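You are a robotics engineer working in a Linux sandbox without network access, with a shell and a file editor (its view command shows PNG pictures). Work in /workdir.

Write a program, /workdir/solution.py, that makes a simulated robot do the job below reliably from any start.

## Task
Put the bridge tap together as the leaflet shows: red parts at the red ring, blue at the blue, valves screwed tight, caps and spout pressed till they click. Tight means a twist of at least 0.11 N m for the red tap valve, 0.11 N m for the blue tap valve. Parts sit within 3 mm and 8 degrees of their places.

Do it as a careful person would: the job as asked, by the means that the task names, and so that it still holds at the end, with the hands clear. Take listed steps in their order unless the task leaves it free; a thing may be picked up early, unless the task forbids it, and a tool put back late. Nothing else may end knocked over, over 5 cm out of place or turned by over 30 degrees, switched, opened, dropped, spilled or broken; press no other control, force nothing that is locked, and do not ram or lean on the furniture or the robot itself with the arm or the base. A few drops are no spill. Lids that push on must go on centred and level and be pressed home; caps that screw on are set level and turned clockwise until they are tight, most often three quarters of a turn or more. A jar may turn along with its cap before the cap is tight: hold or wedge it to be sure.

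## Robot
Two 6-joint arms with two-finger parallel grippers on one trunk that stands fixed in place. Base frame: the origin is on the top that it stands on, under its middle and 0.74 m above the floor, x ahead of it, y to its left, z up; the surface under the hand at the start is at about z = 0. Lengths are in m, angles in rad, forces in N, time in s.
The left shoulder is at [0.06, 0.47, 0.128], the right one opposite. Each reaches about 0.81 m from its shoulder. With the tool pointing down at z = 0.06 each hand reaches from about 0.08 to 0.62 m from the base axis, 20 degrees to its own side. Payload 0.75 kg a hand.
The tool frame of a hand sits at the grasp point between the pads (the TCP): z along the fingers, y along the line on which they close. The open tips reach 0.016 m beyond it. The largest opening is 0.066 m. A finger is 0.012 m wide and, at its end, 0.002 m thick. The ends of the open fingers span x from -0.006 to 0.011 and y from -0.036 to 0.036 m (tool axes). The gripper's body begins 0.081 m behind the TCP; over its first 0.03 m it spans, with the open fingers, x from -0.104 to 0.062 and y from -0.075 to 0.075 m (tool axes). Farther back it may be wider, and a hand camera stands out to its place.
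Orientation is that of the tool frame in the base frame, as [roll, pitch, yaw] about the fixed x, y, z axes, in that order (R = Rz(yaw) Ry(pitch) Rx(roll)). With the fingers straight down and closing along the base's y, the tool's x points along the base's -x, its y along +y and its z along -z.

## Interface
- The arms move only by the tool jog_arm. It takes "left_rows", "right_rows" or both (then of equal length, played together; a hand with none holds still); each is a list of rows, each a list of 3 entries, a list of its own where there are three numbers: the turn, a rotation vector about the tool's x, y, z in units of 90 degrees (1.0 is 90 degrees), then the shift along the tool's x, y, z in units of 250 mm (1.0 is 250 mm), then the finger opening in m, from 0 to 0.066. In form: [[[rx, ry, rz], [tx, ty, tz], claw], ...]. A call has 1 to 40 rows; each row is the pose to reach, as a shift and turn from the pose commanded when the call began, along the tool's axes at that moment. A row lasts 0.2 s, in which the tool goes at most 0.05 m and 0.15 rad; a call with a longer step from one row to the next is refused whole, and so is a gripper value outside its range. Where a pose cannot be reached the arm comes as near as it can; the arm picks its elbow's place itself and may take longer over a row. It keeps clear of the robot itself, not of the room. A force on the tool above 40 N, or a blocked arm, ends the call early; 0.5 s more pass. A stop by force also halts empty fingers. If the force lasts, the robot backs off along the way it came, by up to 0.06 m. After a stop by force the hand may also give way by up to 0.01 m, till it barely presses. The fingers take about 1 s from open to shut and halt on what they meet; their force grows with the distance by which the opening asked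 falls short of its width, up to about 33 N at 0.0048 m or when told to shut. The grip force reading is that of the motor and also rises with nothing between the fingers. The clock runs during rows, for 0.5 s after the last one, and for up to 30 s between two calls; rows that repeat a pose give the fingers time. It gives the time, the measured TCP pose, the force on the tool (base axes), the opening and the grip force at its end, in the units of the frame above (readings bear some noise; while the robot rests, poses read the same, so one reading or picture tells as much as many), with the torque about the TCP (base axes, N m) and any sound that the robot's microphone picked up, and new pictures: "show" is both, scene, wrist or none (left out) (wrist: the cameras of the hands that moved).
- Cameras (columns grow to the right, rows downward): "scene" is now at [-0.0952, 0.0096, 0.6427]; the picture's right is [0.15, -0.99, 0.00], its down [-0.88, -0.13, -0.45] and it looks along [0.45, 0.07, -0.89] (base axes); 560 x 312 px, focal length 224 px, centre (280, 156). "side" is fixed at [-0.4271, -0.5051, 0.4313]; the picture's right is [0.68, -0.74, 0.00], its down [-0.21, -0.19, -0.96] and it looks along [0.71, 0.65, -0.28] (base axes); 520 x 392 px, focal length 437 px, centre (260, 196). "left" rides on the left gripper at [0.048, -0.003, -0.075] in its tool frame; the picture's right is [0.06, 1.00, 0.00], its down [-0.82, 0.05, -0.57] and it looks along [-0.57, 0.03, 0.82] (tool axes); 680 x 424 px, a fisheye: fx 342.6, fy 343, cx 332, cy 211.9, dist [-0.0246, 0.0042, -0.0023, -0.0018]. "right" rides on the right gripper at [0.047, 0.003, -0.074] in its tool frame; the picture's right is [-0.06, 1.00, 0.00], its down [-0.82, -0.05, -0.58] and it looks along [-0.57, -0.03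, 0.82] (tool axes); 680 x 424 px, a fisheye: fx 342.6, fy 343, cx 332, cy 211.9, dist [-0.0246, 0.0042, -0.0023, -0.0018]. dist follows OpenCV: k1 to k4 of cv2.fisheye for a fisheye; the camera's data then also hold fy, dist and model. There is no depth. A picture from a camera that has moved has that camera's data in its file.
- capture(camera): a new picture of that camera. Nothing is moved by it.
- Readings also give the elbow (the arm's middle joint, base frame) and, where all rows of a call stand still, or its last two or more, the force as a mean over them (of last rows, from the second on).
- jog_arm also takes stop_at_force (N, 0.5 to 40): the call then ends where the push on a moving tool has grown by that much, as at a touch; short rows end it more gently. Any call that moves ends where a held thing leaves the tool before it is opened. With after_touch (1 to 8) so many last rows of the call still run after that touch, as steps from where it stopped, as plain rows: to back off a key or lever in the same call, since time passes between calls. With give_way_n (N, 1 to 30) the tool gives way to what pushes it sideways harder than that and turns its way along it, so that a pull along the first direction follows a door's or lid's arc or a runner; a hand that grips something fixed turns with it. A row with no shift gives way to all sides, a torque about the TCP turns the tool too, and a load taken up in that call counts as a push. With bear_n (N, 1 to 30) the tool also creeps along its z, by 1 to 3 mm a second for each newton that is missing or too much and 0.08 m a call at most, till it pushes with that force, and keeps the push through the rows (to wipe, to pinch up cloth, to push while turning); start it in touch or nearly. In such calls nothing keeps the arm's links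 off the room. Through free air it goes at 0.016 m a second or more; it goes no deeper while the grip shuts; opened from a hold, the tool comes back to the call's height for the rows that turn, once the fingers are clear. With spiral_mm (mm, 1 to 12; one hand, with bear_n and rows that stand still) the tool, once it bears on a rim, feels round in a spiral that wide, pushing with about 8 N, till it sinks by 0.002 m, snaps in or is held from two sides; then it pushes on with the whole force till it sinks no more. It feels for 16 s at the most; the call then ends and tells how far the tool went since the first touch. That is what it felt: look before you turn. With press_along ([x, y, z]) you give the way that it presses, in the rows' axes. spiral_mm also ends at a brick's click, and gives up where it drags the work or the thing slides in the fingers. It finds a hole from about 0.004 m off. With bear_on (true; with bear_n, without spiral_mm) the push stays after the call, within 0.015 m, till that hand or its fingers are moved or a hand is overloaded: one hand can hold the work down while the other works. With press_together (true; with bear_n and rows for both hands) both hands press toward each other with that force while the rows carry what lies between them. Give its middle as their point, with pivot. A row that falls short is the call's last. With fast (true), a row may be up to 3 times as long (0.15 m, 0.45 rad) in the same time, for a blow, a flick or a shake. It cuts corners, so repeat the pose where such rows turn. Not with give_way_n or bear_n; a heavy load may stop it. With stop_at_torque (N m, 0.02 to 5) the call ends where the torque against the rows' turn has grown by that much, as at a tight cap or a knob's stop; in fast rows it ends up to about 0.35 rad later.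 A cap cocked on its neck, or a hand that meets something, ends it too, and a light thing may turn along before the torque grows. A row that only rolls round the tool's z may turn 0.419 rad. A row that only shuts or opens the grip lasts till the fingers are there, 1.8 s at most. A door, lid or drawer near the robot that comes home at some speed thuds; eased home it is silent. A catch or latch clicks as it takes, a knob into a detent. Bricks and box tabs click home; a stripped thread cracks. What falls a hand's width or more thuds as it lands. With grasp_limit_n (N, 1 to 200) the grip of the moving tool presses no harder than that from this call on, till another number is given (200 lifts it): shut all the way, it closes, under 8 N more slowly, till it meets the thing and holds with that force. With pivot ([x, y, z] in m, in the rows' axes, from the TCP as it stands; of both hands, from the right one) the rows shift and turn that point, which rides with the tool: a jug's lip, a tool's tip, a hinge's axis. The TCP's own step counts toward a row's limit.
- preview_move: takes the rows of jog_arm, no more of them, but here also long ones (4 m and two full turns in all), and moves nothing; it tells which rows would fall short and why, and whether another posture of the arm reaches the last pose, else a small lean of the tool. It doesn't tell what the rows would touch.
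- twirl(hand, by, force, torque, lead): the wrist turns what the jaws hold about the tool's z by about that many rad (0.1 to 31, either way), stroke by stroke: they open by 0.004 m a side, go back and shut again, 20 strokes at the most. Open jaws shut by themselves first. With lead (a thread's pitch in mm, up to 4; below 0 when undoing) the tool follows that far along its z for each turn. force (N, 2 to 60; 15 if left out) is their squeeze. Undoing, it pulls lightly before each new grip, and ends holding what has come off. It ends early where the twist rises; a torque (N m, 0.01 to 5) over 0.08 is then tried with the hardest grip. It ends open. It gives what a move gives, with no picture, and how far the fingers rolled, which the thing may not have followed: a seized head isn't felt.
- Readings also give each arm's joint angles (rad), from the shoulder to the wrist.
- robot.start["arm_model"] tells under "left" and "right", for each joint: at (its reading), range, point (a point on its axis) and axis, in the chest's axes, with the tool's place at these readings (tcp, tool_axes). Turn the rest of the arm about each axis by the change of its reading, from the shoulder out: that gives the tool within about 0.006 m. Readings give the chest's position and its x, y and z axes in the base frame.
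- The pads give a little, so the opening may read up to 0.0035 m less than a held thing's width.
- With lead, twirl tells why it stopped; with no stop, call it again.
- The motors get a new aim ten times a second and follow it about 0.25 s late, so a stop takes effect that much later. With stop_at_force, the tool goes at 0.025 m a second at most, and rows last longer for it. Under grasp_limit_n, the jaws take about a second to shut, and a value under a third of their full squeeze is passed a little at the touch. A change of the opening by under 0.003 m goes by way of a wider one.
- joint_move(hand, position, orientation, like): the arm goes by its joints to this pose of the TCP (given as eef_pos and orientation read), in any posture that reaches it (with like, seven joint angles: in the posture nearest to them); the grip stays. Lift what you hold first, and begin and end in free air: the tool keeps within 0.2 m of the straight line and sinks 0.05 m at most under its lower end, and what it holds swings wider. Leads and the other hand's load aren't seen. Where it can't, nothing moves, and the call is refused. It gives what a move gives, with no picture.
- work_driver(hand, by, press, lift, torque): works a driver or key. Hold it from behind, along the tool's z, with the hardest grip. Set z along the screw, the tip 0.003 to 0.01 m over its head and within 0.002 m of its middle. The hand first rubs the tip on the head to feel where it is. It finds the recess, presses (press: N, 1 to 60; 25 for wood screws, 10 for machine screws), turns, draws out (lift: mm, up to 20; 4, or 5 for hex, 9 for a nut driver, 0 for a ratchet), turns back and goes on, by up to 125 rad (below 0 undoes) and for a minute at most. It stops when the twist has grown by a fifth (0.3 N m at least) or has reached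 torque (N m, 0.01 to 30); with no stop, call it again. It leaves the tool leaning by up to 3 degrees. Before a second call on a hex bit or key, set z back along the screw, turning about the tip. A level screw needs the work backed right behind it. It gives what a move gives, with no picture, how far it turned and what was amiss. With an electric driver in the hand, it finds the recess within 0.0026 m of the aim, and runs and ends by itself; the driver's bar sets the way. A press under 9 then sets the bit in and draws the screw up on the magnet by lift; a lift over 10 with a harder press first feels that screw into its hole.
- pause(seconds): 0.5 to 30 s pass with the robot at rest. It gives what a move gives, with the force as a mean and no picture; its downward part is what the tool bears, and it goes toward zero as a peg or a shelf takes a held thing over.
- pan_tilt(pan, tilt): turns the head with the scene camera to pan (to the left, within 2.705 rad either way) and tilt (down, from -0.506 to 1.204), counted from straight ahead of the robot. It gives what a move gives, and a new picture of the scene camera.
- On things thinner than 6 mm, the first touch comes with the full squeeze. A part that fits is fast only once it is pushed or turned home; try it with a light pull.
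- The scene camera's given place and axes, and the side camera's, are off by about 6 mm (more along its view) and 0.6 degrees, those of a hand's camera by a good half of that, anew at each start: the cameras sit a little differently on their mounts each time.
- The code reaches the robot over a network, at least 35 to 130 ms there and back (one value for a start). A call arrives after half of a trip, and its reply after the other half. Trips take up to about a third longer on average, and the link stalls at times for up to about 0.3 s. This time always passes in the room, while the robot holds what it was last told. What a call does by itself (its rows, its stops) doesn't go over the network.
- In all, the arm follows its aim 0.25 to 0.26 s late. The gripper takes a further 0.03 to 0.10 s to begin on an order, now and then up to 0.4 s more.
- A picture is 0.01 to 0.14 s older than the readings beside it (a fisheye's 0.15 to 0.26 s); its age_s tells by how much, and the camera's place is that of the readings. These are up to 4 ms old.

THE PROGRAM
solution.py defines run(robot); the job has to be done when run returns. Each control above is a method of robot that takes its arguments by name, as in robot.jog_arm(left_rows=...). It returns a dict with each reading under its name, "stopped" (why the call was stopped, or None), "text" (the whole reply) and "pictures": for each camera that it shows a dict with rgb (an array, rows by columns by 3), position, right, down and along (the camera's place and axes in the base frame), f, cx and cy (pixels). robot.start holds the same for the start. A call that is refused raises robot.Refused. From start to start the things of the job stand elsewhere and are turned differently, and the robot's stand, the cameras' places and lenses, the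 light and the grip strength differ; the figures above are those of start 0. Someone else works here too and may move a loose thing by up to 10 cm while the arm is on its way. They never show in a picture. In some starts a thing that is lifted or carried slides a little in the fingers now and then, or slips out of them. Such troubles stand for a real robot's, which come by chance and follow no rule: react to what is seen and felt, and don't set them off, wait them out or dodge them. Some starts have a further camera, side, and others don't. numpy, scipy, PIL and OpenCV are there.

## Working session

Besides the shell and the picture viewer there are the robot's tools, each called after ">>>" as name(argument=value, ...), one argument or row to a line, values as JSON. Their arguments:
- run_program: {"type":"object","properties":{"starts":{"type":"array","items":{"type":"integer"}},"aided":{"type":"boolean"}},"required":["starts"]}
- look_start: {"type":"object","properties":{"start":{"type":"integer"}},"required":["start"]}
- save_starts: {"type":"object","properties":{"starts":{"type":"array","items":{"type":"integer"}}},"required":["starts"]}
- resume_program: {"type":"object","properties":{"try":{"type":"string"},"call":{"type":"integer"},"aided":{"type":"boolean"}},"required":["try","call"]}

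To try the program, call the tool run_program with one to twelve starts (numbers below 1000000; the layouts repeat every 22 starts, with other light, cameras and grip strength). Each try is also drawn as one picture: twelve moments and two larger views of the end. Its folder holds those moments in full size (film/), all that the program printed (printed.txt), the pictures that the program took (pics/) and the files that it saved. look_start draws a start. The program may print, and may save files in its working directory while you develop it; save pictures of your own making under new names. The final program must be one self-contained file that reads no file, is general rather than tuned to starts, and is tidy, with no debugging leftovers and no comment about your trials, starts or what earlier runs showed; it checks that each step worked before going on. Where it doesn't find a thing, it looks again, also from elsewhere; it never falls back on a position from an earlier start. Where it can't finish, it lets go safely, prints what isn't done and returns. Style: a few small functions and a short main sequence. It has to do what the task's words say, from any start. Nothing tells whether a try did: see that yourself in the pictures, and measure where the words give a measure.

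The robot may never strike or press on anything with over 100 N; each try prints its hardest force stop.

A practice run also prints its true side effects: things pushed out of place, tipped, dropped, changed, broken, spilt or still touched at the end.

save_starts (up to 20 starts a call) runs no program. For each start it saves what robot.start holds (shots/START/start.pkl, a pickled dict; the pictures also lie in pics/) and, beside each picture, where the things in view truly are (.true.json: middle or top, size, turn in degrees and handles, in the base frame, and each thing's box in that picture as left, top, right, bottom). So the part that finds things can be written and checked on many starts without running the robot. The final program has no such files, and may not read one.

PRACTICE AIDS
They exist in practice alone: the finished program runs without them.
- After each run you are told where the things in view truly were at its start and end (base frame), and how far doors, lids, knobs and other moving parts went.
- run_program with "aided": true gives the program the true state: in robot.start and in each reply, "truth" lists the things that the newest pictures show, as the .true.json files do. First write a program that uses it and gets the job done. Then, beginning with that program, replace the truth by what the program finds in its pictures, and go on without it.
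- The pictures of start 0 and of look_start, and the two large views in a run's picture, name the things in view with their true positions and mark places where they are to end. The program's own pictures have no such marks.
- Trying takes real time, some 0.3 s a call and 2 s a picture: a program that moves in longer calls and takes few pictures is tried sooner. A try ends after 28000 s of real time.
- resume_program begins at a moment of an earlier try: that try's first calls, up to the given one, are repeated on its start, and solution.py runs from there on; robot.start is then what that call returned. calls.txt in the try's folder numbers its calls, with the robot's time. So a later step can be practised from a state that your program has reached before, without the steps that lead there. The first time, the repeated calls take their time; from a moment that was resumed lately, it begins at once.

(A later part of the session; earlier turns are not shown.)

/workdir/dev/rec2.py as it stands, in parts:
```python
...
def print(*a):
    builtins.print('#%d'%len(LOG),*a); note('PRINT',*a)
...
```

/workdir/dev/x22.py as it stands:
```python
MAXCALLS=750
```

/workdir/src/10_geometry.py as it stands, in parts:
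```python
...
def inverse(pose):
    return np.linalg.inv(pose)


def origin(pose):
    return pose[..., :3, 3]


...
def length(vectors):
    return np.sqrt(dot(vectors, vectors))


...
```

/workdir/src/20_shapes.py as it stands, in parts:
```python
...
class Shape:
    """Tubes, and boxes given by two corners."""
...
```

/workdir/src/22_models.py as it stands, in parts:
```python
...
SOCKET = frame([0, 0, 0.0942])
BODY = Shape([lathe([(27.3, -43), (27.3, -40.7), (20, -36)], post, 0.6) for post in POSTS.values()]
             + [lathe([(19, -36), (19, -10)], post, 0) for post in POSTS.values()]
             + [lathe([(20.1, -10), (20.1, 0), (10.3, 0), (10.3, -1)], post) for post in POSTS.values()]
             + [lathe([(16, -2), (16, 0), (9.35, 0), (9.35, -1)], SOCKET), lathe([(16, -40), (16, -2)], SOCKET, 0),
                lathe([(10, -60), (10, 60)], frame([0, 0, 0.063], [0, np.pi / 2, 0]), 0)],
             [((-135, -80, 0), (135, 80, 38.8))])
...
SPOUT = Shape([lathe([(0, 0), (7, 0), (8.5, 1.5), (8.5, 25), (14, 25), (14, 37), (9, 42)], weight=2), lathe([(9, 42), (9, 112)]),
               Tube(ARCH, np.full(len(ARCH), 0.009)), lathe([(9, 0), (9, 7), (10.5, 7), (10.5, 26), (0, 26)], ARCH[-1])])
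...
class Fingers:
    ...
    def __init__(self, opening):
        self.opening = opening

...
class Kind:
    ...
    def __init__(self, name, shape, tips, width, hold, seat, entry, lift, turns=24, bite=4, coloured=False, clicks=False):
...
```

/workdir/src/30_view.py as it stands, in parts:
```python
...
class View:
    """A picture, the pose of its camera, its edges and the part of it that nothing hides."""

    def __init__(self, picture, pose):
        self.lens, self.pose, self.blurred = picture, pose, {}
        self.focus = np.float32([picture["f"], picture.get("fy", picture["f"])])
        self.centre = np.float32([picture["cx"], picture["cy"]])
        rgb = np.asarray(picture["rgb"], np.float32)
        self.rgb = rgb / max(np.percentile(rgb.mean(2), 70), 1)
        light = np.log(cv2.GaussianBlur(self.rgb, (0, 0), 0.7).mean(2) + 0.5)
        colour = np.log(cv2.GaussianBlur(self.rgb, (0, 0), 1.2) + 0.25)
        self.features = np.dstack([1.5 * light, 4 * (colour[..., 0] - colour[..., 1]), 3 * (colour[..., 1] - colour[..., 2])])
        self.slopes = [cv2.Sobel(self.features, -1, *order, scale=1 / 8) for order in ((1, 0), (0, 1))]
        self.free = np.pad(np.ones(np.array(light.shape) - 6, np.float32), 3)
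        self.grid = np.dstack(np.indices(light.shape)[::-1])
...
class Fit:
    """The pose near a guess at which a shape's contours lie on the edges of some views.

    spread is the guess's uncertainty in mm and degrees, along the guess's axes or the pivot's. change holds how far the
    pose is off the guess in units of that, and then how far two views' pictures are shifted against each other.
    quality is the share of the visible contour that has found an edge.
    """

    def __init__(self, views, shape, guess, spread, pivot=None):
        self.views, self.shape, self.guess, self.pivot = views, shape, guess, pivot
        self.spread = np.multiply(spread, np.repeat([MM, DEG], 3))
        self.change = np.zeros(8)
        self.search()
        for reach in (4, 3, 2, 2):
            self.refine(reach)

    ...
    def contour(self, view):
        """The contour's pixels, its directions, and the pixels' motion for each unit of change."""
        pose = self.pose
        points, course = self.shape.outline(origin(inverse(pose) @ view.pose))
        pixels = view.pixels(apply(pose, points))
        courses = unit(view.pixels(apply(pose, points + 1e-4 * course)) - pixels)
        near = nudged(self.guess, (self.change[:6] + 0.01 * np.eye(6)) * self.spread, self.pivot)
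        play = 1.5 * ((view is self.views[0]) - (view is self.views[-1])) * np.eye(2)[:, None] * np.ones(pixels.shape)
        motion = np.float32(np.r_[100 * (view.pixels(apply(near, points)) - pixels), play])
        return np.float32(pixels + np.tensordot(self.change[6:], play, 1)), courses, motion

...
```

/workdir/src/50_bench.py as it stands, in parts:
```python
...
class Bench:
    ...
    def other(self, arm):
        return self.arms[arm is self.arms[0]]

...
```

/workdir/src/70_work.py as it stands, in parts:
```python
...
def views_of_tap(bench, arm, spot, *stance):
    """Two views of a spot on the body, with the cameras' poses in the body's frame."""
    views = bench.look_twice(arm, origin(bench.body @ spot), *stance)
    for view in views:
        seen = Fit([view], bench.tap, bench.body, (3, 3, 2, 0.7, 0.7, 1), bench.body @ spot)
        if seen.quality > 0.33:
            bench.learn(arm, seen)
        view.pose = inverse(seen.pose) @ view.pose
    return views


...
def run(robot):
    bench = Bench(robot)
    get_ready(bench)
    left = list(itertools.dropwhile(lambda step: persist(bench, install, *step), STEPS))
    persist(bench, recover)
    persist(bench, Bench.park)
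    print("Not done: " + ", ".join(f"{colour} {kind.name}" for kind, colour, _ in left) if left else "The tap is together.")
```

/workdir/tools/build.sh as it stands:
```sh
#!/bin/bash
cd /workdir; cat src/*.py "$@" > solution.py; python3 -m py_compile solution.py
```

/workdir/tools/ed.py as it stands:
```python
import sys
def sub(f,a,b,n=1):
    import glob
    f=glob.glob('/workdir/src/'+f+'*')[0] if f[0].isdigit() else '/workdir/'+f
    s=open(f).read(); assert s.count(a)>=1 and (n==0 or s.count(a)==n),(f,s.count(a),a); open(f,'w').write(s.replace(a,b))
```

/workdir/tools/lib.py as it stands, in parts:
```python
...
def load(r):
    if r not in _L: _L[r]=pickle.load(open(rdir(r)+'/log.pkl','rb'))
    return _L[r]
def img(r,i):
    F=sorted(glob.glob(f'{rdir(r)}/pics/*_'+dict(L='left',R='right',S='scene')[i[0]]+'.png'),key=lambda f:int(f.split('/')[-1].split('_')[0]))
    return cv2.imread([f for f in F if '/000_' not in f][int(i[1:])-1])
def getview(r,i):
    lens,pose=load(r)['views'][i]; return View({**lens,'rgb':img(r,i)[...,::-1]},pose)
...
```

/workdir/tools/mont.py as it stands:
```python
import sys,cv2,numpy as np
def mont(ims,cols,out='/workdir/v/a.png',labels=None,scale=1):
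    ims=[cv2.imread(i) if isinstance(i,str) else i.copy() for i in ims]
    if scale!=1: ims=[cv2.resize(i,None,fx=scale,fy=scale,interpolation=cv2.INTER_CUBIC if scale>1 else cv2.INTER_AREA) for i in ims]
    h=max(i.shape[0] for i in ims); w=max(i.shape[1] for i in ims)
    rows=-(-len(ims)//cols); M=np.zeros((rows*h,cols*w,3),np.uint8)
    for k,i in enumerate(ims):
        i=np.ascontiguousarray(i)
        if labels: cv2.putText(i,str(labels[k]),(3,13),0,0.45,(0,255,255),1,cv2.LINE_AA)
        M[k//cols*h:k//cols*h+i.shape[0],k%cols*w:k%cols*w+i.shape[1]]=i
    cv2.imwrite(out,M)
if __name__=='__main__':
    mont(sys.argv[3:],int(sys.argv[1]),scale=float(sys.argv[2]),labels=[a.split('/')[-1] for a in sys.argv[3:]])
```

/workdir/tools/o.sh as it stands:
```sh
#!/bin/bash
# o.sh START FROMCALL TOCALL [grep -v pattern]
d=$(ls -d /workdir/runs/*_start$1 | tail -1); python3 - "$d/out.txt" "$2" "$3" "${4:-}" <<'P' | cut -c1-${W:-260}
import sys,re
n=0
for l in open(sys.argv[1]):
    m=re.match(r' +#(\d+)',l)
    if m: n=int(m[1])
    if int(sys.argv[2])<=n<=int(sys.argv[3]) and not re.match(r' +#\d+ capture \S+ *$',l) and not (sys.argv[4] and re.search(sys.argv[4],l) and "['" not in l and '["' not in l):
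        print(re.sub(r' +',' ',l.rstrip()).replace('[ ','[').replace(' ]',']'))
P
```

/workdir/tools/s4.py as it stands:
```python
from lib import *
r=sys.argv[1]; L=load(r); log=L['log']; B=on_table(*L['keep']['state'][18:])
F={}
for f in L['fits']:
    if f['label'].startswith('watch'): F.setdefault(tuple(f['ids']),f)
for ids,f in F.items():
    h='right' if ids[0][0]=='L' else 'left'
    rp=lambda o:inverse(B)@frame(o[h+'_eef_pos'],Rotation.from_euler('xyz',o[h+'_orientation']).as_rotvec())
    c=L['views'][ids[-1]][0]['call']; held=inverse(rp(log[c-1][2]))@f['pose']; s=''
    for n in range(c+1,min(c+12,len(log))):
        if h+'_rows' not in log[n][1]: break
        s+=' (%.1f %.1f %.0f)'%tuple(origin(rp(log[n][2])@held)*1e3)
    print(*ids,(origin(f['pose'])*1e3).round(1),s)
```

```bash
cd /workdir; W=170 tools/o.sh 44 0 160 'views_of_tap| l 2[0-9] '; cd tools; python3 s4.py 44
```

```text
== install middle spout @0
 PLAN cost 10.3 right False cpu 15
== take_hold right spout [384.7 -284.4 14.7] lean 0.5@175 yaw -85.7 grasp z165 az-94 tilt20
 #1 t940 joint l 0 [187.8 144.2 231.8] lag [0.7 -0.8 0.9] F [2.8 -4.7 0.9] Tz 0.07 w65.9
 #3 t947 joint r 0 [315.9 -467.5 303.] lag [-0.2 -0.2 0.5] F [5.7 -0.4 3.5] Tz 0.01 w65.9
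 #4 t953 r 27 [327.8 -300. 226.6] lag [-1.3 -0.7 0.5] F [6.4 2.3 4.] Tz 0.05 w33.0
 fit take_hold SPOUT R1 q0.45 [386. -282.7 13.5] lean 1.0@179 yaw -86.3 chg [-1.6 1.4 -1.2] [0.5 -0. -0.6] TRUE d[6.3 5.8 -1.6] yaw -87.0 tilt 0 z 0.014
 #6 t955 r 5 [334. -292.6 201.1] lag [-0.6 -1.5 0.2] F [1.1 0.1 5.8] Tz 0.02 w33.0
 #7 t956 r 6 [340.9 -284.6 178.2] lag [0.1 0.6 0.7] F [0.9 0.4 5.7] Tz 0.0 w33.0
 #8 t958 r 1 [340.6 -283.8 178.2] lag [-0.2 1.3 0.7] F [1.8 0.5 8.] Tz 0.04 w16.8
 #9 t960 r 11 [340.8 -283.8 225.8] lag [-1.1 1.4 -2.] F [1.1 0.4 -8.7] Tz 0.0 w16.7
== thread_on
 #10 t966 r 21 [121. 24. 283.3] lag [0.2 -1.3 -1.1] F [-2.5 -13.3 -7.8] Tz -0.01 w16.7
== watch
 #11 t970 l 15 [81. 152.3 205.5] lag [0.8 0.9 0.1] F [-2.5 -7.3 1.8] Tz 0.15 w65.9
 fit watch SPOUT L1 L2 q0.48 [6.6 1.3 119.6] lean 1.1@-163 yaw 45.3 chg [-1. 1.9 -2.7] [-0.8 -0.4 -0.1] TRUE d[-0.4 -2.7 -1.] yaw -41.0 tilt 1 z 0.12
 fit watch SPOUT L1 L2 q0.31 [2. 8.7 104.3] lean 4.5@-87 yaw 44.6 chg [-8.1 2.7 15.3] [-2.4 3.6 -1.] TRUE d[0.4 0.3 -20.2] yaw -41.0 tilt 1 z 0.12
 #15 t980 r 4 [120.7 26.9 283.7] lag [1.4 -2.3 -2.3] F [0.2 -5.7 -4.2] Tz 0.04 w16.7
 #16 t981 r 6 [120.3 27.3 266.9] lag [0.4 -1.8 -2.8] F [3.2 18.8 5.6] Tz 0.0 w16.7
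== watch
 fit watch SPOUT L3 L4 q0.47 [2.7 1.2 104.6] lean 0.3@-115 yaw 44.6 chg [-0.8 1.3 -1.5] [0.1 0.5 0.5] TRUE d[0. -1.9 -1.6] yaw -41.0 tilt 1 z 0.105
 fit watch SPOUT L3 L4 q0.46 [2.8 1. 104.6] lean 0.2@-91 yaw 44.1 chg [-1. 1.3 -1.5] [0.1 0.7 1.] TRUE d[-0.4 -1.9 -1.6] yaw -41.0 tilt 1 z 0.105
 #21 t1001 r 4 [119.8 29. 266.2] lag [0.3 -1.1 -1.4] F [-2.8 -13.2 -9.2] Tz -0.02 w16.7
 #22 t1003 r 4 [119.7 28.9 264.7] lag [0.2 -1.6 1.] F [2.3 11.5 5.4] Tz 0.01 w16.7
 #23 t1004 r 5 [119.5 28.9 262.7] lag [-0.1 -1.7 2.] F [3. 14.5 5.7] Tz 0.01 w16.7
 #24 t1006 r 4 [119.8 29. 258.9] lag [-0. -1.8 1.1] F [2.5 15.3 5.3] Tz 0.01 w16.7
 #25 t1007 r 4 [119.9 29.7 256.9] lag [0.1 -0.6 2.2] F [2.1 16.6 6.9] Tz -0.03 w16.7
 #26 t1008 r 4 [119.7 29.5 256.9] lag [-0.1 -0.1 5.2] F [2.6 15.9 8.5] Tz -0.04 w16.7
 #27 t1010 r 6 [119.3 31.1 268.8] lag [-0.9 0.9 -2.] F [-2.6 -15.8 -9.9] Tz 0.0 w16.7
== watch
 fit watch SPOUT L5 L6 q0.47 [-2.3 0.8 105.3] lean 0.6@-124 yaw 45.4 chg [0.5 -0.5 1.5] [-0.3 0.3 -0.5] TRUE d[-0.4 -3.2 -0.9] yaw -41.0 tilt 1 z 0.106
 fit watch SPOUT L5 L6 q0.45 [-4. 0.4 105.4] lean 1.6@29 yaw 40.2 chg [1.1 0.3 1.4] [0.6 1.8 4.9] TRUE d[-2.3 -0.6 -1.] yaw -41.0 tilt 1 z 0.106
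 #32 t1028 r 4 [119.4 30.8 263.7] lag [-1. -0.8 -5.6] F [1.4 12.2 5.4] Tz 0.03 w16.7
 #33 t1029 r 4 [119.9 29.4 263.8] lag [-0.4 -3. -1.5] F [0.6 7.7 -2.2] Tz 0.01 w16.7
 #34 t1031 r 4 [120. 29.9 265.3] lag [-0.1 -1.8 3.] F [-0.8 0.1 -3.3] Tz 0.03 w16.7
 #35 t1032 r 5 [120.3 31.7 264.6] lag [0.5 1.3 5.7] F [2.3 15. 5.9] Tz 0.02 w16.7
 #36 t1034 r 5 [120.3 32. 261.4] lag [0.2 1.2 5.3] F [1.9 15.5 6.3] Tz 0.02 w16.7
 #37 t1035 r 4 [120.3 32. 258.7] lag [0.2 1.3 5.6] F [1.9 16.1 5.2] Tz 0.0 w16.7
 #38 t1037 r 5 [120.5 32.4 257.1] lag [0.7 2.3 7.2] F [2.3 16.6 7.9] Tz -0.01 w16.7
 #39 t1038 r 5 [119.7 32.2 256.8] lag [-0.5 3.6 10.] F [2.4 16. 8.2] Tz -0.04 w16.7
 #40 t1040 r 7 [120.3 33.4 274.9] lag [-0. 3.9 2.9] F [-2.9 -16.2 -11.3] Tz -0.03 w16.7
== watch
 fit watch SPOUT L7 L8 q0.46 [-4.8 1.8 111.8] lean 0.7@-130 yaw 45.0 chg [0.2 -0.9 -0.2] [-0.6 0.3 0.2] TRUE d[-1.9 -2.1 -0.4] yaw -41.0 tilt 1 z 0.112
 fit watch SPOUT L7 L8 q0.43 [-6.2 1.5 111.9] lean 1.6@24 yaw 40.3 chg [0.1 0.8 -0.6] [0.6 1.9 5.] TRUE d[-3.4 -0.5 -0.6] yaw -41.0 tilt 1 z 0.112
 #45 t1061 r 4 [120.4 31.6 270.1] lag [-0. 1.6 1.4] F [2.9 20.1 6.7] Tz -0.01 w16.7
 #46 t1062 r 4 [121.1 30.7 265.8] lag [0.5 0.5 1.] F [3.8 19.8 6.3] Tz 0.01 w16.7
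 #47 t1064 r 5 [121.1 30. 263.] lag [0.7 0. 1.3] F [2.2 18.6 5.8] Tz -0.03 w16.7
 #48 t1066 r 5 [121.2 30. 259.5] lag [0.5 -0.1 0.7] F [2.6 20.6 5.9] Tz 0.01 w16.7
 #49 t1067 r 5 [121.3 30. 257.3] lag [0.6 0.2 1.6] F [1.5 17.9 4.6] Tz -0.01 w16.7
 #50 t1069 r 5 [121.1 29.3 257.] lag [0.8 0.3 4.5] F [3.1 14.6 5.3] Tz 0.05 w16.7
 #51 t1070 r 5 [121. 29.3 256.8] lag [0.6 1.3 7.4] F [2.3 17. 8.1] Tz -0.01 w16.7
 #52 t1072 r 6 [120.5 30.8 272.9] lag [-0.1 1.9 1.4] F [-2.2 -16.7 -10.8] Tz -0.04 w16.7
== watch
 fit watch SPOUT L9 L10 q0.46 [-2.6 1.8 109.8] lean 0.5@-113 yaw 45.1 chg [-0.2 0.5 -0.] [-0.1 0.5 -0.] TRUE d[-1.5 -2.8 -0.5] yaw -40.0 tilt 1 z 0.11
 fit watch SPOUT L9 L10 q0.44 [-3.8 1.8 110.] lean 1.7@25 yaw 43.0 chg [-0. 3.8 -1.] [1.4 1.3 2.3] TRUE d[-1.2 -2.8 -0.6] yaw -40.0 tilt 1 z 0.11
 #57 t1093 r 4 [121.1 30.5 267.] lag [2.2 0.9 -1.8] F [1.3 8.5 2.3] Tz -0.04 w16.5
 #58 t1094 r 4 [120. 28.5 266.5] lag [0.6 -1.1 1.6] F [3. 20.5 6.6] Tz -0.01 w16.5
 #59 t1096 r 5 [120.3 28.9 262.7] lag [0.7 -0.4 0.8] F [2.9 19.9 5.9] Tz -0.01 w16.5
 #60 t1098 r 5 [120.2 28.9 259.9] lag [0.6 -0.4 1.] F [3.2 19. 6.1] Tz 0.01 w16.5
 #61 t1099 r 4 [120. 28.6 258.3] lag [0.4 -0.8 2.4] F [3.5 18. 4.9] Tz 0.01 w16.5
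 #62 t1100 r 5 [120.2 28.4 254.8] lag [0.6 -0.9 1.9] F [3.7 18.3 6.4] Tz -0.02 w16.5
 #63 t1102 r 5 [120. 28.5 252.8] lag [0.6 -0.6 3.] F [4. 17.9 5.6] Tz 0.02 w16.5
 #64 t1103 r 4 [120. 28.5 248.5] lag [0.4 -0.8 1.6] F [4.1 18.1 4.6] Tz -0.01 w16.5
 #65 t1105 r 5 [120.1 28.7 244.1] lag [0.6 -0.7 1.2] F [4.1 18.6 4.4] Tz -0.02 w16.5
== watch
 fit watch SPOUT L11 L12 q0.46 [2.4 -0.2 81.7] lean 0.7@178 yaw 44.9 chg [-0.8 0.4 -1.6] [0. -0. -0.] TRUE d[-0.7 -0.9 -0.9] yaw -40.0 tilt 1 z 0.083
 fit watch SPOUT L11 L12 q0.46 [2.3 -0.2 81.7] lean 0.7@177 yaw 44.6 chg [-0.8 0.3 -1.6] [0. 0.1 0.3] TRUE d[-0.9 -0.7 -0.9] yaw -40.0 tilt 1 z 0.083
 #71 t1131 r 5 [119.3 27.7 245.3] lag [-0.1 -0.1 6.7] F [1.8 12.3 5.4] Tz 0.02 w16.5
 #72 t1132 r 1 [119.1 27.7 245.2] lag [-0.7 0.5 6.7] F [0.6 6.2 4.1] Tz 0.06 w32.5
 #73 t1135 r 8 [120.5 10.9 293.3] lag [-0.8 0.2 1.1] F [0. 0.4 -7.4] Tz -0.03 w32.5
== measure
 #74 t1141 r 22 [177.4 -31.6 232.6] lag [0.9 -2.6 1.4] F [0.4 1.1 4.6] Tz 0.1 w65.9
 #76 t1144 r 10 [259.9 -25.5 172.6] lag [0.3 -1. -0.8] F [-11. -10.2 -1.7] Tz -0.2 w65.9
 fit measure SPOUT R2 R3 q0.44 [-0.6 0.6 69.] lean 2.6@-47 yaw 45.2 chg [-0. 0.8 -0.2] [2.6 -0.1 0.3] TRUE d[1.4 -0. -1.5] yaw -42.0 tilt 3 z 0.065
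 fit measure SPOUT R2 R3 q0.40 [-2.2 1.9 67.8] lean 3.8@-88 yaw 56.7 chg [-0.2 2.9 -1.4] [2.5 -2.8 11.8] TRUE d[8.3 -2.3 -2.5] yaw -42.0 tilt 3 z 0.065
== adjust
== take_hold left spout [149.3 57.2 69.] lean 2.6@-133 yaw -40.9 grasp z166 az-90 tilt36
 #78 t1158 r 24 [318.9 -468.7 302.1] lag [0.1 -0.3 1.3] F [9.4 0.7 5.4] Tz 0.04 w65.9
 fit take_hold SPOUT L13 q0.58 [146.7 56.6 69.6] lean 2.7@-136 yaw -42.3 chg [-1.6 -2.2 0.7] [0.1 -0.1 -1.4] TRUE d[1. 2.3 -1.] yaw -42.0 tilt 3 z 0.065
 #81 t1164 l 5 [122.8 31.9 254.8] lag [0.4 1.2 -0.1] F [1.1 -0.5 5.4] Tz -0.18 w33.0
 #82 t1166 l 6 [114.4 20.9 232.8] lag [1.3 0.4 -1.2] F [1. 1. 4.2] Tz -0.18 w33.0
 #83 t1168 l 1 [113.2 20.5 232.6] lag [0.1 0. -1.4] F [-0.8 2.6 3.5] Tz -0.13 w16.0
 #84 t1171 l 17 [101.4 48.5 232.5] lag [2.4 -0.1 -1.3] F [-5. 11.9 -6.1] Tz 0.22 w15.7
 #85 t1173 l 5 [99.6 48.7 231.3] lag [-0.1 0.2 1.2] F [3.1 -6. 9.4] Tz -0.15 w15.5
 #86 t1174 l 5 [98.8 48.3 230.6] lag [-1.5 -1.1 4.4] F [4.1 -5.7 14.6] Tz -0.11 w15.3
 #87 t1176 l 5 [98.6 48.5 229.8] lag [-1.8 -2.2 7.6] F [3.6 -4.4 15.4] Tz -0.12 w15.3
 #88 t1178 l 5 [102.4 51.8 229.] lag [2.9 1.6 11.] F [5.6 1.6 18.7] Tz -0.12 w14.6 ['heard: snap']
 #89 t1179 l 1 [99. 49.1 218.2] lag [-0.6 -0.3 0.2] F [0.6 -1.6 4.3] Tz -0.16 w30.5
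 #90 t1181 l 8 [127. 49.6 259.1] lag [0.5 -0.9 -0.8] F [-5. 9.4 -5.2] Tz 0.16 w30.5
== measure
 #93 t1190 l 14 [221.7 109.3 231.] lag [0.5 0.2 -0.2] F [-6.2 5.7 -3.9] Tz 0.2 w65.9
 fit measure SPOUT L14 L15 q0.47 [1.1 0.1 68.2] lean 0.5@-139 yaw -0.2 chg [1.1 0.1 -1.] [0.3 -0.4 0.3] TRUE d[-0.6 -0.2 -1.2] yaw -87.0 tilt 0 z 0.069
 fit measure SPOUT L14 L15 q0.49 [2.2 -0.4 67.8] lean 0.7@-176 yaw -0.2 chg [2.2 -0.4 -1.4] [0.1 -0.7 0.4] TRUE d[-0.6 -0.8 -1.3] yaw -87.0 tilt 0 z 0.069
== install blue cross head @94
== measure
 #95 t1193 l 6 [192.4 9.7 225.9] lag [0.4 0.3 -0.5] F [-4.9 13. -5.6] Tz 0.06 w65.9
 #97 t1198 l 18 [138. -7.2 235.1] lag [0.5 -0.7 0.3] F [-0.8 4.4 -0.5] Tz -0.04 w65.9
 fit measure HEAD L16 L17 q0.39 [74.9 -0.3 112.7] lean 0.4@90 yaw 45.1 chg [-0.3 -0.1 0.5] [-0.3 0.3 0.1] TRUE d[-0.3 0.2 0.7] yaw -177.0 tilt 0 z 0.112
 fit measure HEAD L16 L17 q0.38 [74.5 -0.7 113.2] lean 1.6@77 yaw 45.1 chg [-0.9 -0.1 1.] [-0.8 1.3 0.1] TRUE d[-0.5 0.5 1.2] yaw -177.0 tilt 0 z 0.112
== install red cross head @98
== measure
 #99 t1203 l 10 [129.2 177.9 226.8] lag [0.2 1.5 0.4] F [0.6 -0.3 4.2] Tz -0.02 w65.9
 #101 t1208 l 18 [191.4 131.5 226.5] lag [0.5 -0.1 0.1] F [-5. 8.9 -4.9] Tz 0.09 w65.9
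 fit measure HEAD L18 L19 q0.39 [-74.7 0.1 114.2] lean 0.5@112 yaw 45.2 chg [0.3 -0.2 2.] [-0.5 0.2 0.2] TRUE d[0.3 -0.4 2.2] yaw 3.0 tilt 0 z 0.112
 fit measure HEAD L18 L19 q0.36 [-74.9 0.3 113.6] lean 1.7@-13 yaw 45.8 chg [0.3 0.2 1.4] [1.4 0.9 0.8] TRUE d[0.4 -0.4 1.6] yaw 3.0 tilt 0 z 0.112
cpu 78.275029962
L1 L2 [  6.6   1.3 119.6]  (4.1 1.2 120) (3.6 0.2 103)
L3 L4 [  2.7   1.2 104.6]  (-0.0 0.6 102) (0.4 0.4 100) (0.6 0.1 98) (0.7 0.2 94) (-0.4 0.4 93) (-1.0 0.2 93) (-2.1 -0.5 104)
L5 L6 [ -2.3   0.8 105.3]  (0.5 -1.5 99) (2.7 -1.1 99) (1.5 -0.7 101) (-1.5 0.2 101) (-1.5 -0.1 97) (-1.5 -0.1 94) (-2.5 0.4 93) (-3.8 -0.7 93) (-4.2 -0.2 111)
L7 L8 [ -4.8   1.8 111.8]  (-0.9 -0.1 106) (0.2 0.3 102) (0.8 0.4 99) (0.9 0.2 95) (0.6 0.3 93) (0.6 0.5 93) (-0.4 0.4 93) (-1.2 -0.3 109)
L9 L10 [ -2.6   1.8 109.8]  (0.9 1.3 103) (2.8 -0.5 102) (2.2 -0.3 98) (2.2 -0.4 96) (2.5 -0.6 94) (2.7 -0.5 90) (2.4 -0.4 88) (2.6 -0.7 84) (2.5 -0.5 80)
L11 L12 [ 2.4 -0.2 81.7] 
```

```bash
cd /workdir/tools; export OMP_NUM_THREADS=1; python3 - <<'E'
from ed import sub
sub('30',"""    def __init__(self, views, shape, guess, spread, pivot=None):
        self.views, self.shape, self.guess, self.pivot = views, shape, guess, pivot""","""    def __init__(self, views, shape, guess, spread, pivot=None, play=1.5):
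        self.views, self.shape, self.guess, self.pivot, self.play = views, shape, guess, pivot, play""")
sub('30',"play = 1.5 * ((view","play = self.play * ((view")
sub('30',"and then how far two views' pictures are shifted against each other.","and then how far two views are shifted against each other, in units of play (pixels).")
E
cat > s6.py <<'E'
from lib import *
FOOT=Shape(SPOUT.tubes[:1]); STEM=Shape(SPOUT.tubes[:2])
NEAR=Shape([tube for tube in BODY.tubes if length(origin(tube.poses[-1]) - origin(SOCKET)) < 0.036])
for r in sys.argv[1:]:
    L=load(r); F={}
    for f in L['fits']:
        if f['label'].startswith('watch'): F.setdefault(tuple(f['ids']),f)
    for ids,f in list(F.items())[-5:]:
        V=[getview(r,i) for i in ids]
        for v,c in zip(V,f['cams']): v.pose=c
        a=Fit(V,SPOUT,f['guess'],(4,3,4,2,3,2),f['pivot']); b=Fit(V,SPOUT,f['guess'],(4,3,4,2,3,2),f['pivot'],.2); c=Fit(V,FOOT,a.pose,(2,2,1,.3,.3,.1),None,.2)
        for v in V: v.pose=inverse(Fit([v],NEAR,np.eye(4),(1,1,.7,.3,.3,.3),SOCKET).pose)@v.pose
        d=Fit(V,FOOT,a.pose,(2,2,1,.3,.3,.1),None,.2)
        print(*ids,*['%s q%.2f'%((origin(x.pose)*1e3).round(1),x.quality) for x in (a,b,c,d)])
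E
python3 s6.py 025_ 026_
```

```text
L13 L14 [ -0.3   8.8 111.4] q0.42 [ -0.1   6.5 112.1] q0.40 [ -0.1   6.8 111.9] q0.59 [ -0.2   6.8 112.4] q0.61
L15 L16 [  1.9   4.9 112.1] q0.41 [  1.9   5.1 112.2] q0.38 [  1.9   5.3 112. ] q0.58 [  1.9   5.2 112.6] q0.59
L17 L18 [ -1.5   8.2 116. ] q0.42 [ -1.3   7.  116. ] q0.38 [ -1.3   6.3 116.4] q0.57 [ -1.3   6.3 116.5] q0.55
L19 L20 [  0.    6.6 110.8] q0.41 [  0.5   4.  110.4] q0.38 [  0.6   3.9 111.3] q0.48 [  0.4   4.  111.9] q0.53
L21 L22 [ 0.8 -0.6 84.1] q0.42 [ 0.9 -0.7 84. ] q0.41 [ 1.1 -0.9 84.2] q0.50 [ 1.1 -0.5 84.5] q0.49
L3 L4 [  0.2   3.2 105.3] q0.32 [ -1.3   3.4 105.7] q0.30 [ -1.3   3.5 105.7] q0.36 [ -0.4   1.8 105.9] q0.36
L5 L6 [  2.5   2.6 105.1] q0.36 [  2.8   2.4 104.8] q0.35 [  2.9   2.2 105. ] q0.56 [  3.    2.  105.2] q0.56
L7 L8 [  4.5   0.2 106. ] q0.34 [  7.8  -0.8 106. ] q0.30 [  6.5  -0.4 105.5] q0.45 [  6.4  -0.6 104. ] q0.42
L9 L10 [  5.2  -1.3 107.8] q0.32 [  7.5  -2.1 105.9] q0.28 [  6.3  -0.5 107.3] q0.39 [  6.4  -1.  107.4] q0.42
L11 L12 [-0.8  1.  91. ] q0.29 [-0.3 -0.2 89.5] q0.26 [-3.7  1.4 90. ] q0.31 [-3.1  1.  90.2] q0.31
```

```bash
cd /workdir/tools; export OMP_NUM_THREADS=1; python3 - <<'E'
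s=open('lib.py').read()
s=s.replace("[f for f in F if '/000_' not in f][int(i[1:])-1]","F[int(i[1:])-1+(dict(L='left',R='right',S='scene')[i[0]] in load(r)['log'][0][2].get('pictures',{}))]")
open('lib.py','w').write(s)
E
python3 s6.py 026_
```

```text
L3 L4 [  3.    1.1 104.5] q0.42 [ -0.2   1.3 105.4] q0.38 [  0.2   1.  105.5] q0.52 [ -0.1   0.9 105.9] q0.51
L5 L6 [ -2.1   0.7 105.3] q0.43 [ -5.3   1.4 106.3] q0.38 [ -4.9   1.1 106.4] q0.51 [ -5.5   0.7 106.9] q0.51
L7 L8 [ -4.9   2.  111.8] q0.42 [ -6.9   2.7 112.3] q0.40 [ -6.6   2.3 112.5] q0.51 [ -6.8   2.3 112.9] q0.52
L9 L10 [ -3.5   2.2 110.1] q0.42 [ -5.    3.  110.7] q0.37 [ -5.    2.6 110.8] q0.50 [ -5.4   2.2 110.9] q0.50
L11 L12 [ 1.4 -0.7 81.7] q0.40 [ 0.3  0.1 82.4] q0.40 [-0.1 -0.7 82.4] q0.47 [ 0.1 -0.3 82.3] q0.48
```

```bash
cd /workdir/tools; python3 - <<'E'
from ed import sub
sub('30',"""    def __init__(self, views, shape, guess, spread, pivot=None, play=1.5):
        self.views, self.shape, self.guess, self.pivot, self.play = views, shape, guess, pivot, play""","""    def __init__(self, views, shape, guess, spread, pivot=None):
        self.views, self.shape, self.guess, self.pivot = views, shape, guess, pivot""")
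sub('30',"play = self.play * ((view","play = view.play * ((view")
sub('30',"and then how far two views are shifted against each other, in units of play (pixels).","and then how far two views' pictures are shifted against each other.")
sub('30','''that nothing hides."""

    def __init__(self, picture, pose):
        self.lens, self.pose, self.blurred = picture, pose, {}
''','''that nothing hides."""

    def __init__(self, picture, pose):
        self.lens, self.pose, self.blurred = picture, pose, {}
        self.play = 1.5  # pixels by which the pose may be off
''')
sub('70',"        view.pose = inverse(seen.pose) @ view.pose","        view.pose, view.play = inverse(seen.pose) @ view.pose, 0.25")
sub('70',"""", ".join(f"{colour} {kind.name}" for kind, colour, _ in left) if left""","""", ".join({f"{colour} {kind.name}": 0 for kind, colour, _ in left}) if left""")
E
cd ..; echo "MAXCALLS=900" > dev/x22.py; tools/build.sh dev/rec2.py dev/x22.py
```

```text
(no output)
```

>>> run_program(
  starts=[81,85,75,82],
  aided=true,
)

```text
start 81: the program ran to its end; ended at 1381 s after 591 calls; force stops 0; side effects: none; picture: runs/027_start81/film.png
truly, at the start (base frame, m): bridge tap body middle [0.249, 0.109, 0.047], turned -91.0 degrees; valve shroud middle [0.101, 0.342, 0.013], turned 37.0 degrees; cross head middle [0.21, 0.504, 0.019], turned 134.0 degrees; valve shroud middle [0.31, 0.307, 0.022], turned -48.0 degrees; cross head middle [0.18, 0.308, 0.019], turned 4.0 degrees; red tap valve middle [0.545, 0.496, 0.011], turned -102.0 degrees; red index cap middle [0.208, -0.098, 0.017], turned -67.0 degrees; blue tap valve middle [0.395, 0.28, 0.041], turned 38.0 degrees; blue index cap middle [0.341, -0.227, 0.017], turned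 -159.0 degrees; swan neck spout middle [0.326, -0.27, 0.102], turned -99.0 degrees; brown spares box left lid wing middle [0.439, -0.559, 0.002], turned to 0.0 degrees (shut 90.0, open 0.0); brown spares box tuck flap middle [0.56, -0.468, 0.002], turned to -0.0 degrees (shut 90.0, open 0.0); brown spares box lid middle [0.56, -0.561, 0.002], turned to -0.0 degrees (shut 90.0, open 0.0); brown spares box left back ear middle [0.425, -0.658, 0.002], turned to 0.0 degrees (shut 90.0, open 0.0); bridge tap parts board middle [0.325, 0.425, 0.021], turned -90.0 degrees; brown spares box back wall middle [0.56, -0.657, 0.002], turned to -0.0 degrees (shut 90.0, open 0.0)
truly, at the end (base frame, m): bridge tap body middle [0.241, 0.115, 0.047], turned -94.0 degrees; valve shroud middle [0.246, 0.189, 0.099], turned 47.0 degrees; cross head middle [0.235, 0.04, 0.122], turned 176.0 degrees; valve shroud middle [0.237, 0.039, 0.099], turned -52.0 degrees; cross head middle [0.246, 0.19, 0.122], turned -3.0 degrees; red tap valve middle [0.246, 0.19, 0.099], turned -47.0 degrees; red index cap middle [0.246, 0.19, 0.14], turned -51.0 degrees; blue tap valve middle [0.236, 0.04, 0.099], turned 45.0 degrees; blue index cap middle [0.236, 0.04, 0.14], turned 3.0 degrees; swan neck spout middle [0.188, 0.119, 0.157], turned -94.0 degrees; bridge tap parts board middle [0.325, 0.425, 0.021], turned -90.0 degrees; brown spares box left lid wing middle [0.439, -0.559, 0.002], turned to 0.0 degrees (shut 90.0, open 0.0); brown spares box left back ear middle [0.425, -0.658, 0.002], turned to 0.0 degrees (shut 90.0, open 0.0); bridge tap parts board middle [0.291, -0.224, 0.05], turned -99.0 degrees; brown spares box tuck flap middle [0.56, -0.468, 0.002], turned to -0.0 degrees (shut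 90.0, open 0.0); brown spares box lid middle [0.56, -0.561, 0.002], turned to -0.0 degrees (shut 90.0, open 0.0)
truly, parts that move: brown spares box left lid wing turns from 90 (shut) to 0 (open) degrees: 0 at the start, 0 to 0 on the way, 0 at the end; brown spares box tuck flap turns from 90 (shut) to 0 (open) degrees: -0 at the start, -0 to -0 on the way, -0 at the end; brown spares box lid turns from 90 (shut) to 0 (open) degrees: -0 at the start, -0 to -0 on the way, -0 at the end; brown spares box left back ear turns from 90 (shut) to 0 (open) degrees: 0 at the start, 0 to 0 on the way, 0 at the end; brown spares box back wall turns from 90 (shut) to 0 (open) degrees: -0 at the start, -0 to -0 on the way, -0 at the end
#327 Trouble: the fingers did not close well on the cross head.
#340 Trouble: the fingers did not close well on the cross head.
#353 Trouble: the fingers did not close well on the cross head.
#439 Trouble: the fingers did not close well on the cross head.
#452 Trouble: the fingers did not close well on the cross head.
#592 The tap is together.

start 85: the program ran to its end; ended at 1753 s after 900 calls; force stops 0; side effects: none; picture: runs/027_start85/film.png
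truly, at the start (base frame, m): bridge tap body middle [0.244, 0.063, 0.047], turned -33.0 degrees; valve shroud middle [0.346, 0.377, 0.022], turned 76.0 degrees; cross head middle [0.251, 0.477, 0.019], turned 130.0 degrees; valve shroud middle [0.49, 0.448, 0.018], turned -55.0 degrees; cross head middle [0.094, 0.321, 0.01], turned 112.0 degrees; red tap valve middle [0.462, 0.375, 0.05], turned 104.0 degrees; red index cap middle [0.266, -0.139, 0.017], turned 151.0 degrees; blue tap valve middle [0.449, 0.26, 0.05], turned 158.0 degrees; blue index cap middle [0.478, -0.218, 0.009], turned -58.0 degrees; swan neck spout middle [0.336, -0.27, 0.102], turned -90.0 degrees; bridge tap parts board middle [0.325, 0.375, 0.021], turned -90.0 degrees; bridge tap parts board middle [0.295, -0.23, 0.05], turned -90.0 degrees; bridge tap leaflet middle [0.622, 0.078, 0.133], turned -89.0 degrees
truly, at the end (base frame, m): bridge tap body middle [0.245, 0.064, 0.047], turned -33.0 degrees; valve shroud middle [0.346, 0.377, 0.022], turned 76.0 degrees; cross head middle [0.251, 0.477, 0.019], turned 130.0 degrees; valve shroud middle [0.49, 0.448, 0.018], turned -55.0 degrees; cross head middle [0.094, 0.321, 0.01], turned 112.0 degrees; red tap valve middle [0.462, 0.375, 0.05], turned 104.0 degrees; red index cap middle [0.266, -0.139, 0.017], turned 151.0 degrees; blue tap valve middle [0.364, 0.135, 0.011], turned -130.0 degrees; blue index cap middle [0.478, -0.218, 0.009], turned -58.0 degrees; swan neck spout middle [0.336, -0.27, 0.102], turned -90.0 degrees; bridge tap parts board middle [0.295, -0.23, 0.05], turned -90.0 degrees; bridge tap leaflet middle [0.622, 0.078, 0.133], turned -89.0 degrees; brown spares box left lid wing middle [0.439, -0.609,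 0.002], turned to 0.0 degrees (shut 90.0, open 0.0); bridge tap parts board middle [0.325, 0.375, 0.021], turned -90.0 degrees; brown spares box tuck flap middle [0.56, -0.518, 0.002], turned to -0.0 degrees (shut 90.0, open 0.0); brown spares box left back ear middle [0.425, -0.708, 0.002], turned to 0.0 degrees (shut 90.0, open 0.0)
truly, parts that move: brown spares box left lid wing turns from 90 (shut) to 0 (open) degrees: 0 at the start, 0 to 0 on the way, 0 at the end; brown spares box tuck flap turns from 90 (shut) to 0 (open) degrees: -0 at the start, -0 to -0 on the way, -0 at the end; brown spares box left back ear turns from 90 (shut) to 0 (open) degrees: 0 at the start, 0 to 0 on the way, 0 at the end; brown spares box lid turns from 90 (shut) to 0 (open) degrees: -0 at the start, -0 to -0 on the way, -0 at the end; brown spares box back wall turns from 90 (shut) to 0 (open) degrees: -0 at the start, -0 to -0 on the way, -0 at the end; brown spares box right lid wing turns from 90 (shut) to 0 (open) degrees: 0 at the start, 0 to 0 on the way, 0 at the end; brown spares box left inner wall turns from 90 (shut) to 0 (open) degrees: 0 at the start, 0 to 0 on the way, 0 at the end
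#319 Trouble: the valve does not sit right on the tap.
#480 Trouble: the valve does not sit right on the tap.
  return _methods._mean(a, axis=axis, dtype=dtype,
  ret = um.true_divide(
#644 Trouble: the valve does not sit right on the tap.
#803 Trouble: the valve does not sit right on the tap.
me}_rows": rows}, **options)
                 ~~~~~~~~~~~~~~~~~~^^^^^^^^^^^^^^^^^^^^^^^^^^^^^^^^^^^^^^^^^^
  File "solution.py", line 1464, in g
    if len(LOG)>MAXCALLS: raise RuntimeError('too many calls')
                          ^^^^^^^^^^^^^^^^^^^^^^^^^^^^^^^^^^^^
RuntimeError: too many calls

start 75: the program ran to its end; ended at 1053 s after 452 calls; force stops 0; side effects: none; picture: runs/027_start75/film.png
truly, at the start (base frame, m): bridge tap body middle [0.224, -0.026, 0.047], turned -149.0 degrees; valve shroud middle [0.483, 0.245, 0.02], turned -129.0 degrees; cross head middle [0.277, 0.396, 0.019], turned 54.0 degrees; valve shroud middle [0.066, 0.278, 0.013], turned -131.0 degrees; cross head middle [0.198, 0.184, 0.019], turned 138.0 degrees; red tap valve middle [0.444, 0.321, 0.05], turned 1.0 degrees; red index cap middle [0.268, -0.203, 0.008], turned 33.0 degrees; blue tap valve middle [0.369, 0.242, 0.053], turned 20.0 degrees; blue index cap middle [0.447, -0.314, 0.017], turned 106.0 degrees; swan neck spout middle [0.385, -0.42, 0.102], turned -88.0 degrees; bridge tap parts board middle [0.325, 0.275, 0.021], turned -90.0 degrees; bridge tap leaflet middle [0.615, -0.019, 0.133], turned -92.0 degrees; bridge tap parts board middle [0.342, -0.382, 0.05], turned -88.0 degrees
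truly, at the end (base frame, m): bridge tap body middle [0.223, -0.026, 0.047], turned -149.0 degrees; valve shroud middle [0.288, 0.012, 0.099], turned -131.0 degrees; cross head middle [0.287, 0.012, 0.122], turned 29.0 degrees; valve shroud middle [0.159, -0.065, 0.099], turned 21.0 degrees; cross head middle [0.158, -0.065, 0.122], turned 120.0 degrees; red tap valve middle [0.287, 0.013, 0.099], turned -76.0 degrees; red index cap middle [0.287, 0.013, 0.14], turned 45.0 degrees; blue tap valve middle [0.158, -0.064, 0.099], turned 137.0 degrees; blue index cap middle [0.158, -0.064, 0.14], turned 99.0 degrees; swan neck spout middle [0.196, 0.02, 0.157], turned -150.0 degrees; bridge tap parts board middle [0.342, -0.382, 0.05], turned -88.0 degrees; bridge tap parts board middle [0.325, 0.275, 0.021], turned -90.0 degrees; brown spares box left lid wing middle [0.439, -0.709, 0.002], turned to 0.0 degrees (shut 90.0, open 0.0); brown spares box tuck flap middle [0.56, -0.618, 0.002], turned to -0.0 degrees (shut 90.0, open 0.0); brown spares box lid middle [0.56, -0.711, 0.002], turned to -0.0 degrees (shut 90.0, open 0.0)
truly, parts that move: brown spares box left lid wing turns from 90 (shut) to 0 (open) degrees: 0 at the start, 0 to 0 on the way, 0 at the end; brown spares box tuck flap turns from 90 (shut) to 0 (open) degrees: -0 at the start, -0 to -0 on the way, -0 at the end; brown spares box lid turns from 90 (shut) to 0 (open) degrees: -0 at the start, -0 to -0 on the way, -0 at the end
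#453 The tap is together.

start 82: the program ran to its end; ended at 1326 s after 514 calls; force stops 0; side effects: none; picture: runs/027_start82/film.png
truly, at the start (base frame, m): bridge tap body middle [0.231, -0.033, 0.047], turned -10.0 degrees; valve shroud middle [0.326, 0.264, 0.022], turned -2.0 degrees; cross head middle [0.486, 0.267, 0.014], turned -130.0 degrees; valve shroud middle [0.157, 0.262, 0.018], turned 174.0 degrees; cross head middle [0.063, 0.279, 0.01], turned 27.0 degrees; red tap valve middle [0.313, 0.341, 0.05], turned 23.0 degrees; red index cap middle [0.197, -0.315, 0.017], turned -127.0 degrees; blue tap valve middle [0.405, 0.172, 0.053], turned -76.0 degrees; blue index cap middle [0.361, -0.288, 0.017], turned -145.0 degrees; swan neck spout middle [0.359, -0.403, 0.102], turned -92.0 degrees; bridge tap parts board middle [0.325, 0.275, 0.021], turned -90.0 degrees; bridge tap parts board middle [0.319, -0.362, 0.05], turned -92.0 degrees; bridge tap leaflet middle [0.613, -0.045, 0.133], turned -97.0 degrees
truly, at the end (base frame, m): bridge tap body middle [0.23, -0.035, 0.047], turned -10.0 degrees; valve shroud middle [0.305, -0.049, 0.099], turned -30.0 degrees; cross head middle [0.486, 0.266, 0.014], turned -134.0 degrees; valve shroud middle [0.156, -0.024, 0.099], turned -135.0 degrees; cross head middle [0.064, 0.266, 0.01], turned 24.0 degrees; red tap valve middle [0.156, -0.023, 0.099], turned -10.0 degrees; red index cap middle [0.197, -0.315, 0.017], turned -127.0 degrees; blue tap valve middle [0.304, -0.048, 0.099], turned -36.0 degrees; blue index cap middle [0.361, -0.288, 0.017], turned -145.0 degrees; swan neck spout middle [0.359, -0.403, 0.102], turned -92.0 degrees; bridge tap parts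 board middle [0.319, -0.362, 0.05], turned -92.0 degrees; bridge tap parts board middle [0.325, 0.275, 0.021], turned -90.0 degrees; brown spares box left lid wing middle [0.439, -0.709, 0.002], turned to 0.0 degrees (shut 90.0, open 0.0); brown spares box tuck flap middle [0.56, -0.618, 0.002], turned to -0.0 degrees (shut 90.0, open 0.0); brown spares box lid middle [0.56, -0.711, 0.002], turned to -0.0 degrees (shut 90.0, open 0.0)
truly, parts that move: brown spares box left lid wing turns from 90 (shut) to 0 (open) degrees: 0 at the start, 0 to 0 on the way, 0 at the end; brown spares box tuck flap turns from 90 (shut) to 0 (open) degrees: -0 at the start, -0 to -0 on the way, -0 at the end; brown spares box lid turns from 90 (shut) to 0 (open) degrees: -0 at the start, -0 to -0 on the way, -0 at the end
#355 Trouble: the shroud has left the fingers.
#406 Trouble: the fingers did not close well on the cross head.
#424 Trouble: the fingers did not close well on the cross head.
#437 Trouble: the fingers did not close well on the cross head.
#450 Trouble: the fingers did not close well on the cross head.
#468 Trouble: the fingers did not close well on the cross head.
#481 Trouble: the fingers did not close well on the cross head.
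#494 Trouble: the fingers did not close well on the cross head.
#512 Trouble: the fingers did not close well on the cross head.
#515 Not done: blue cross head, red cross head, blue cap, red cap, middle spout
```

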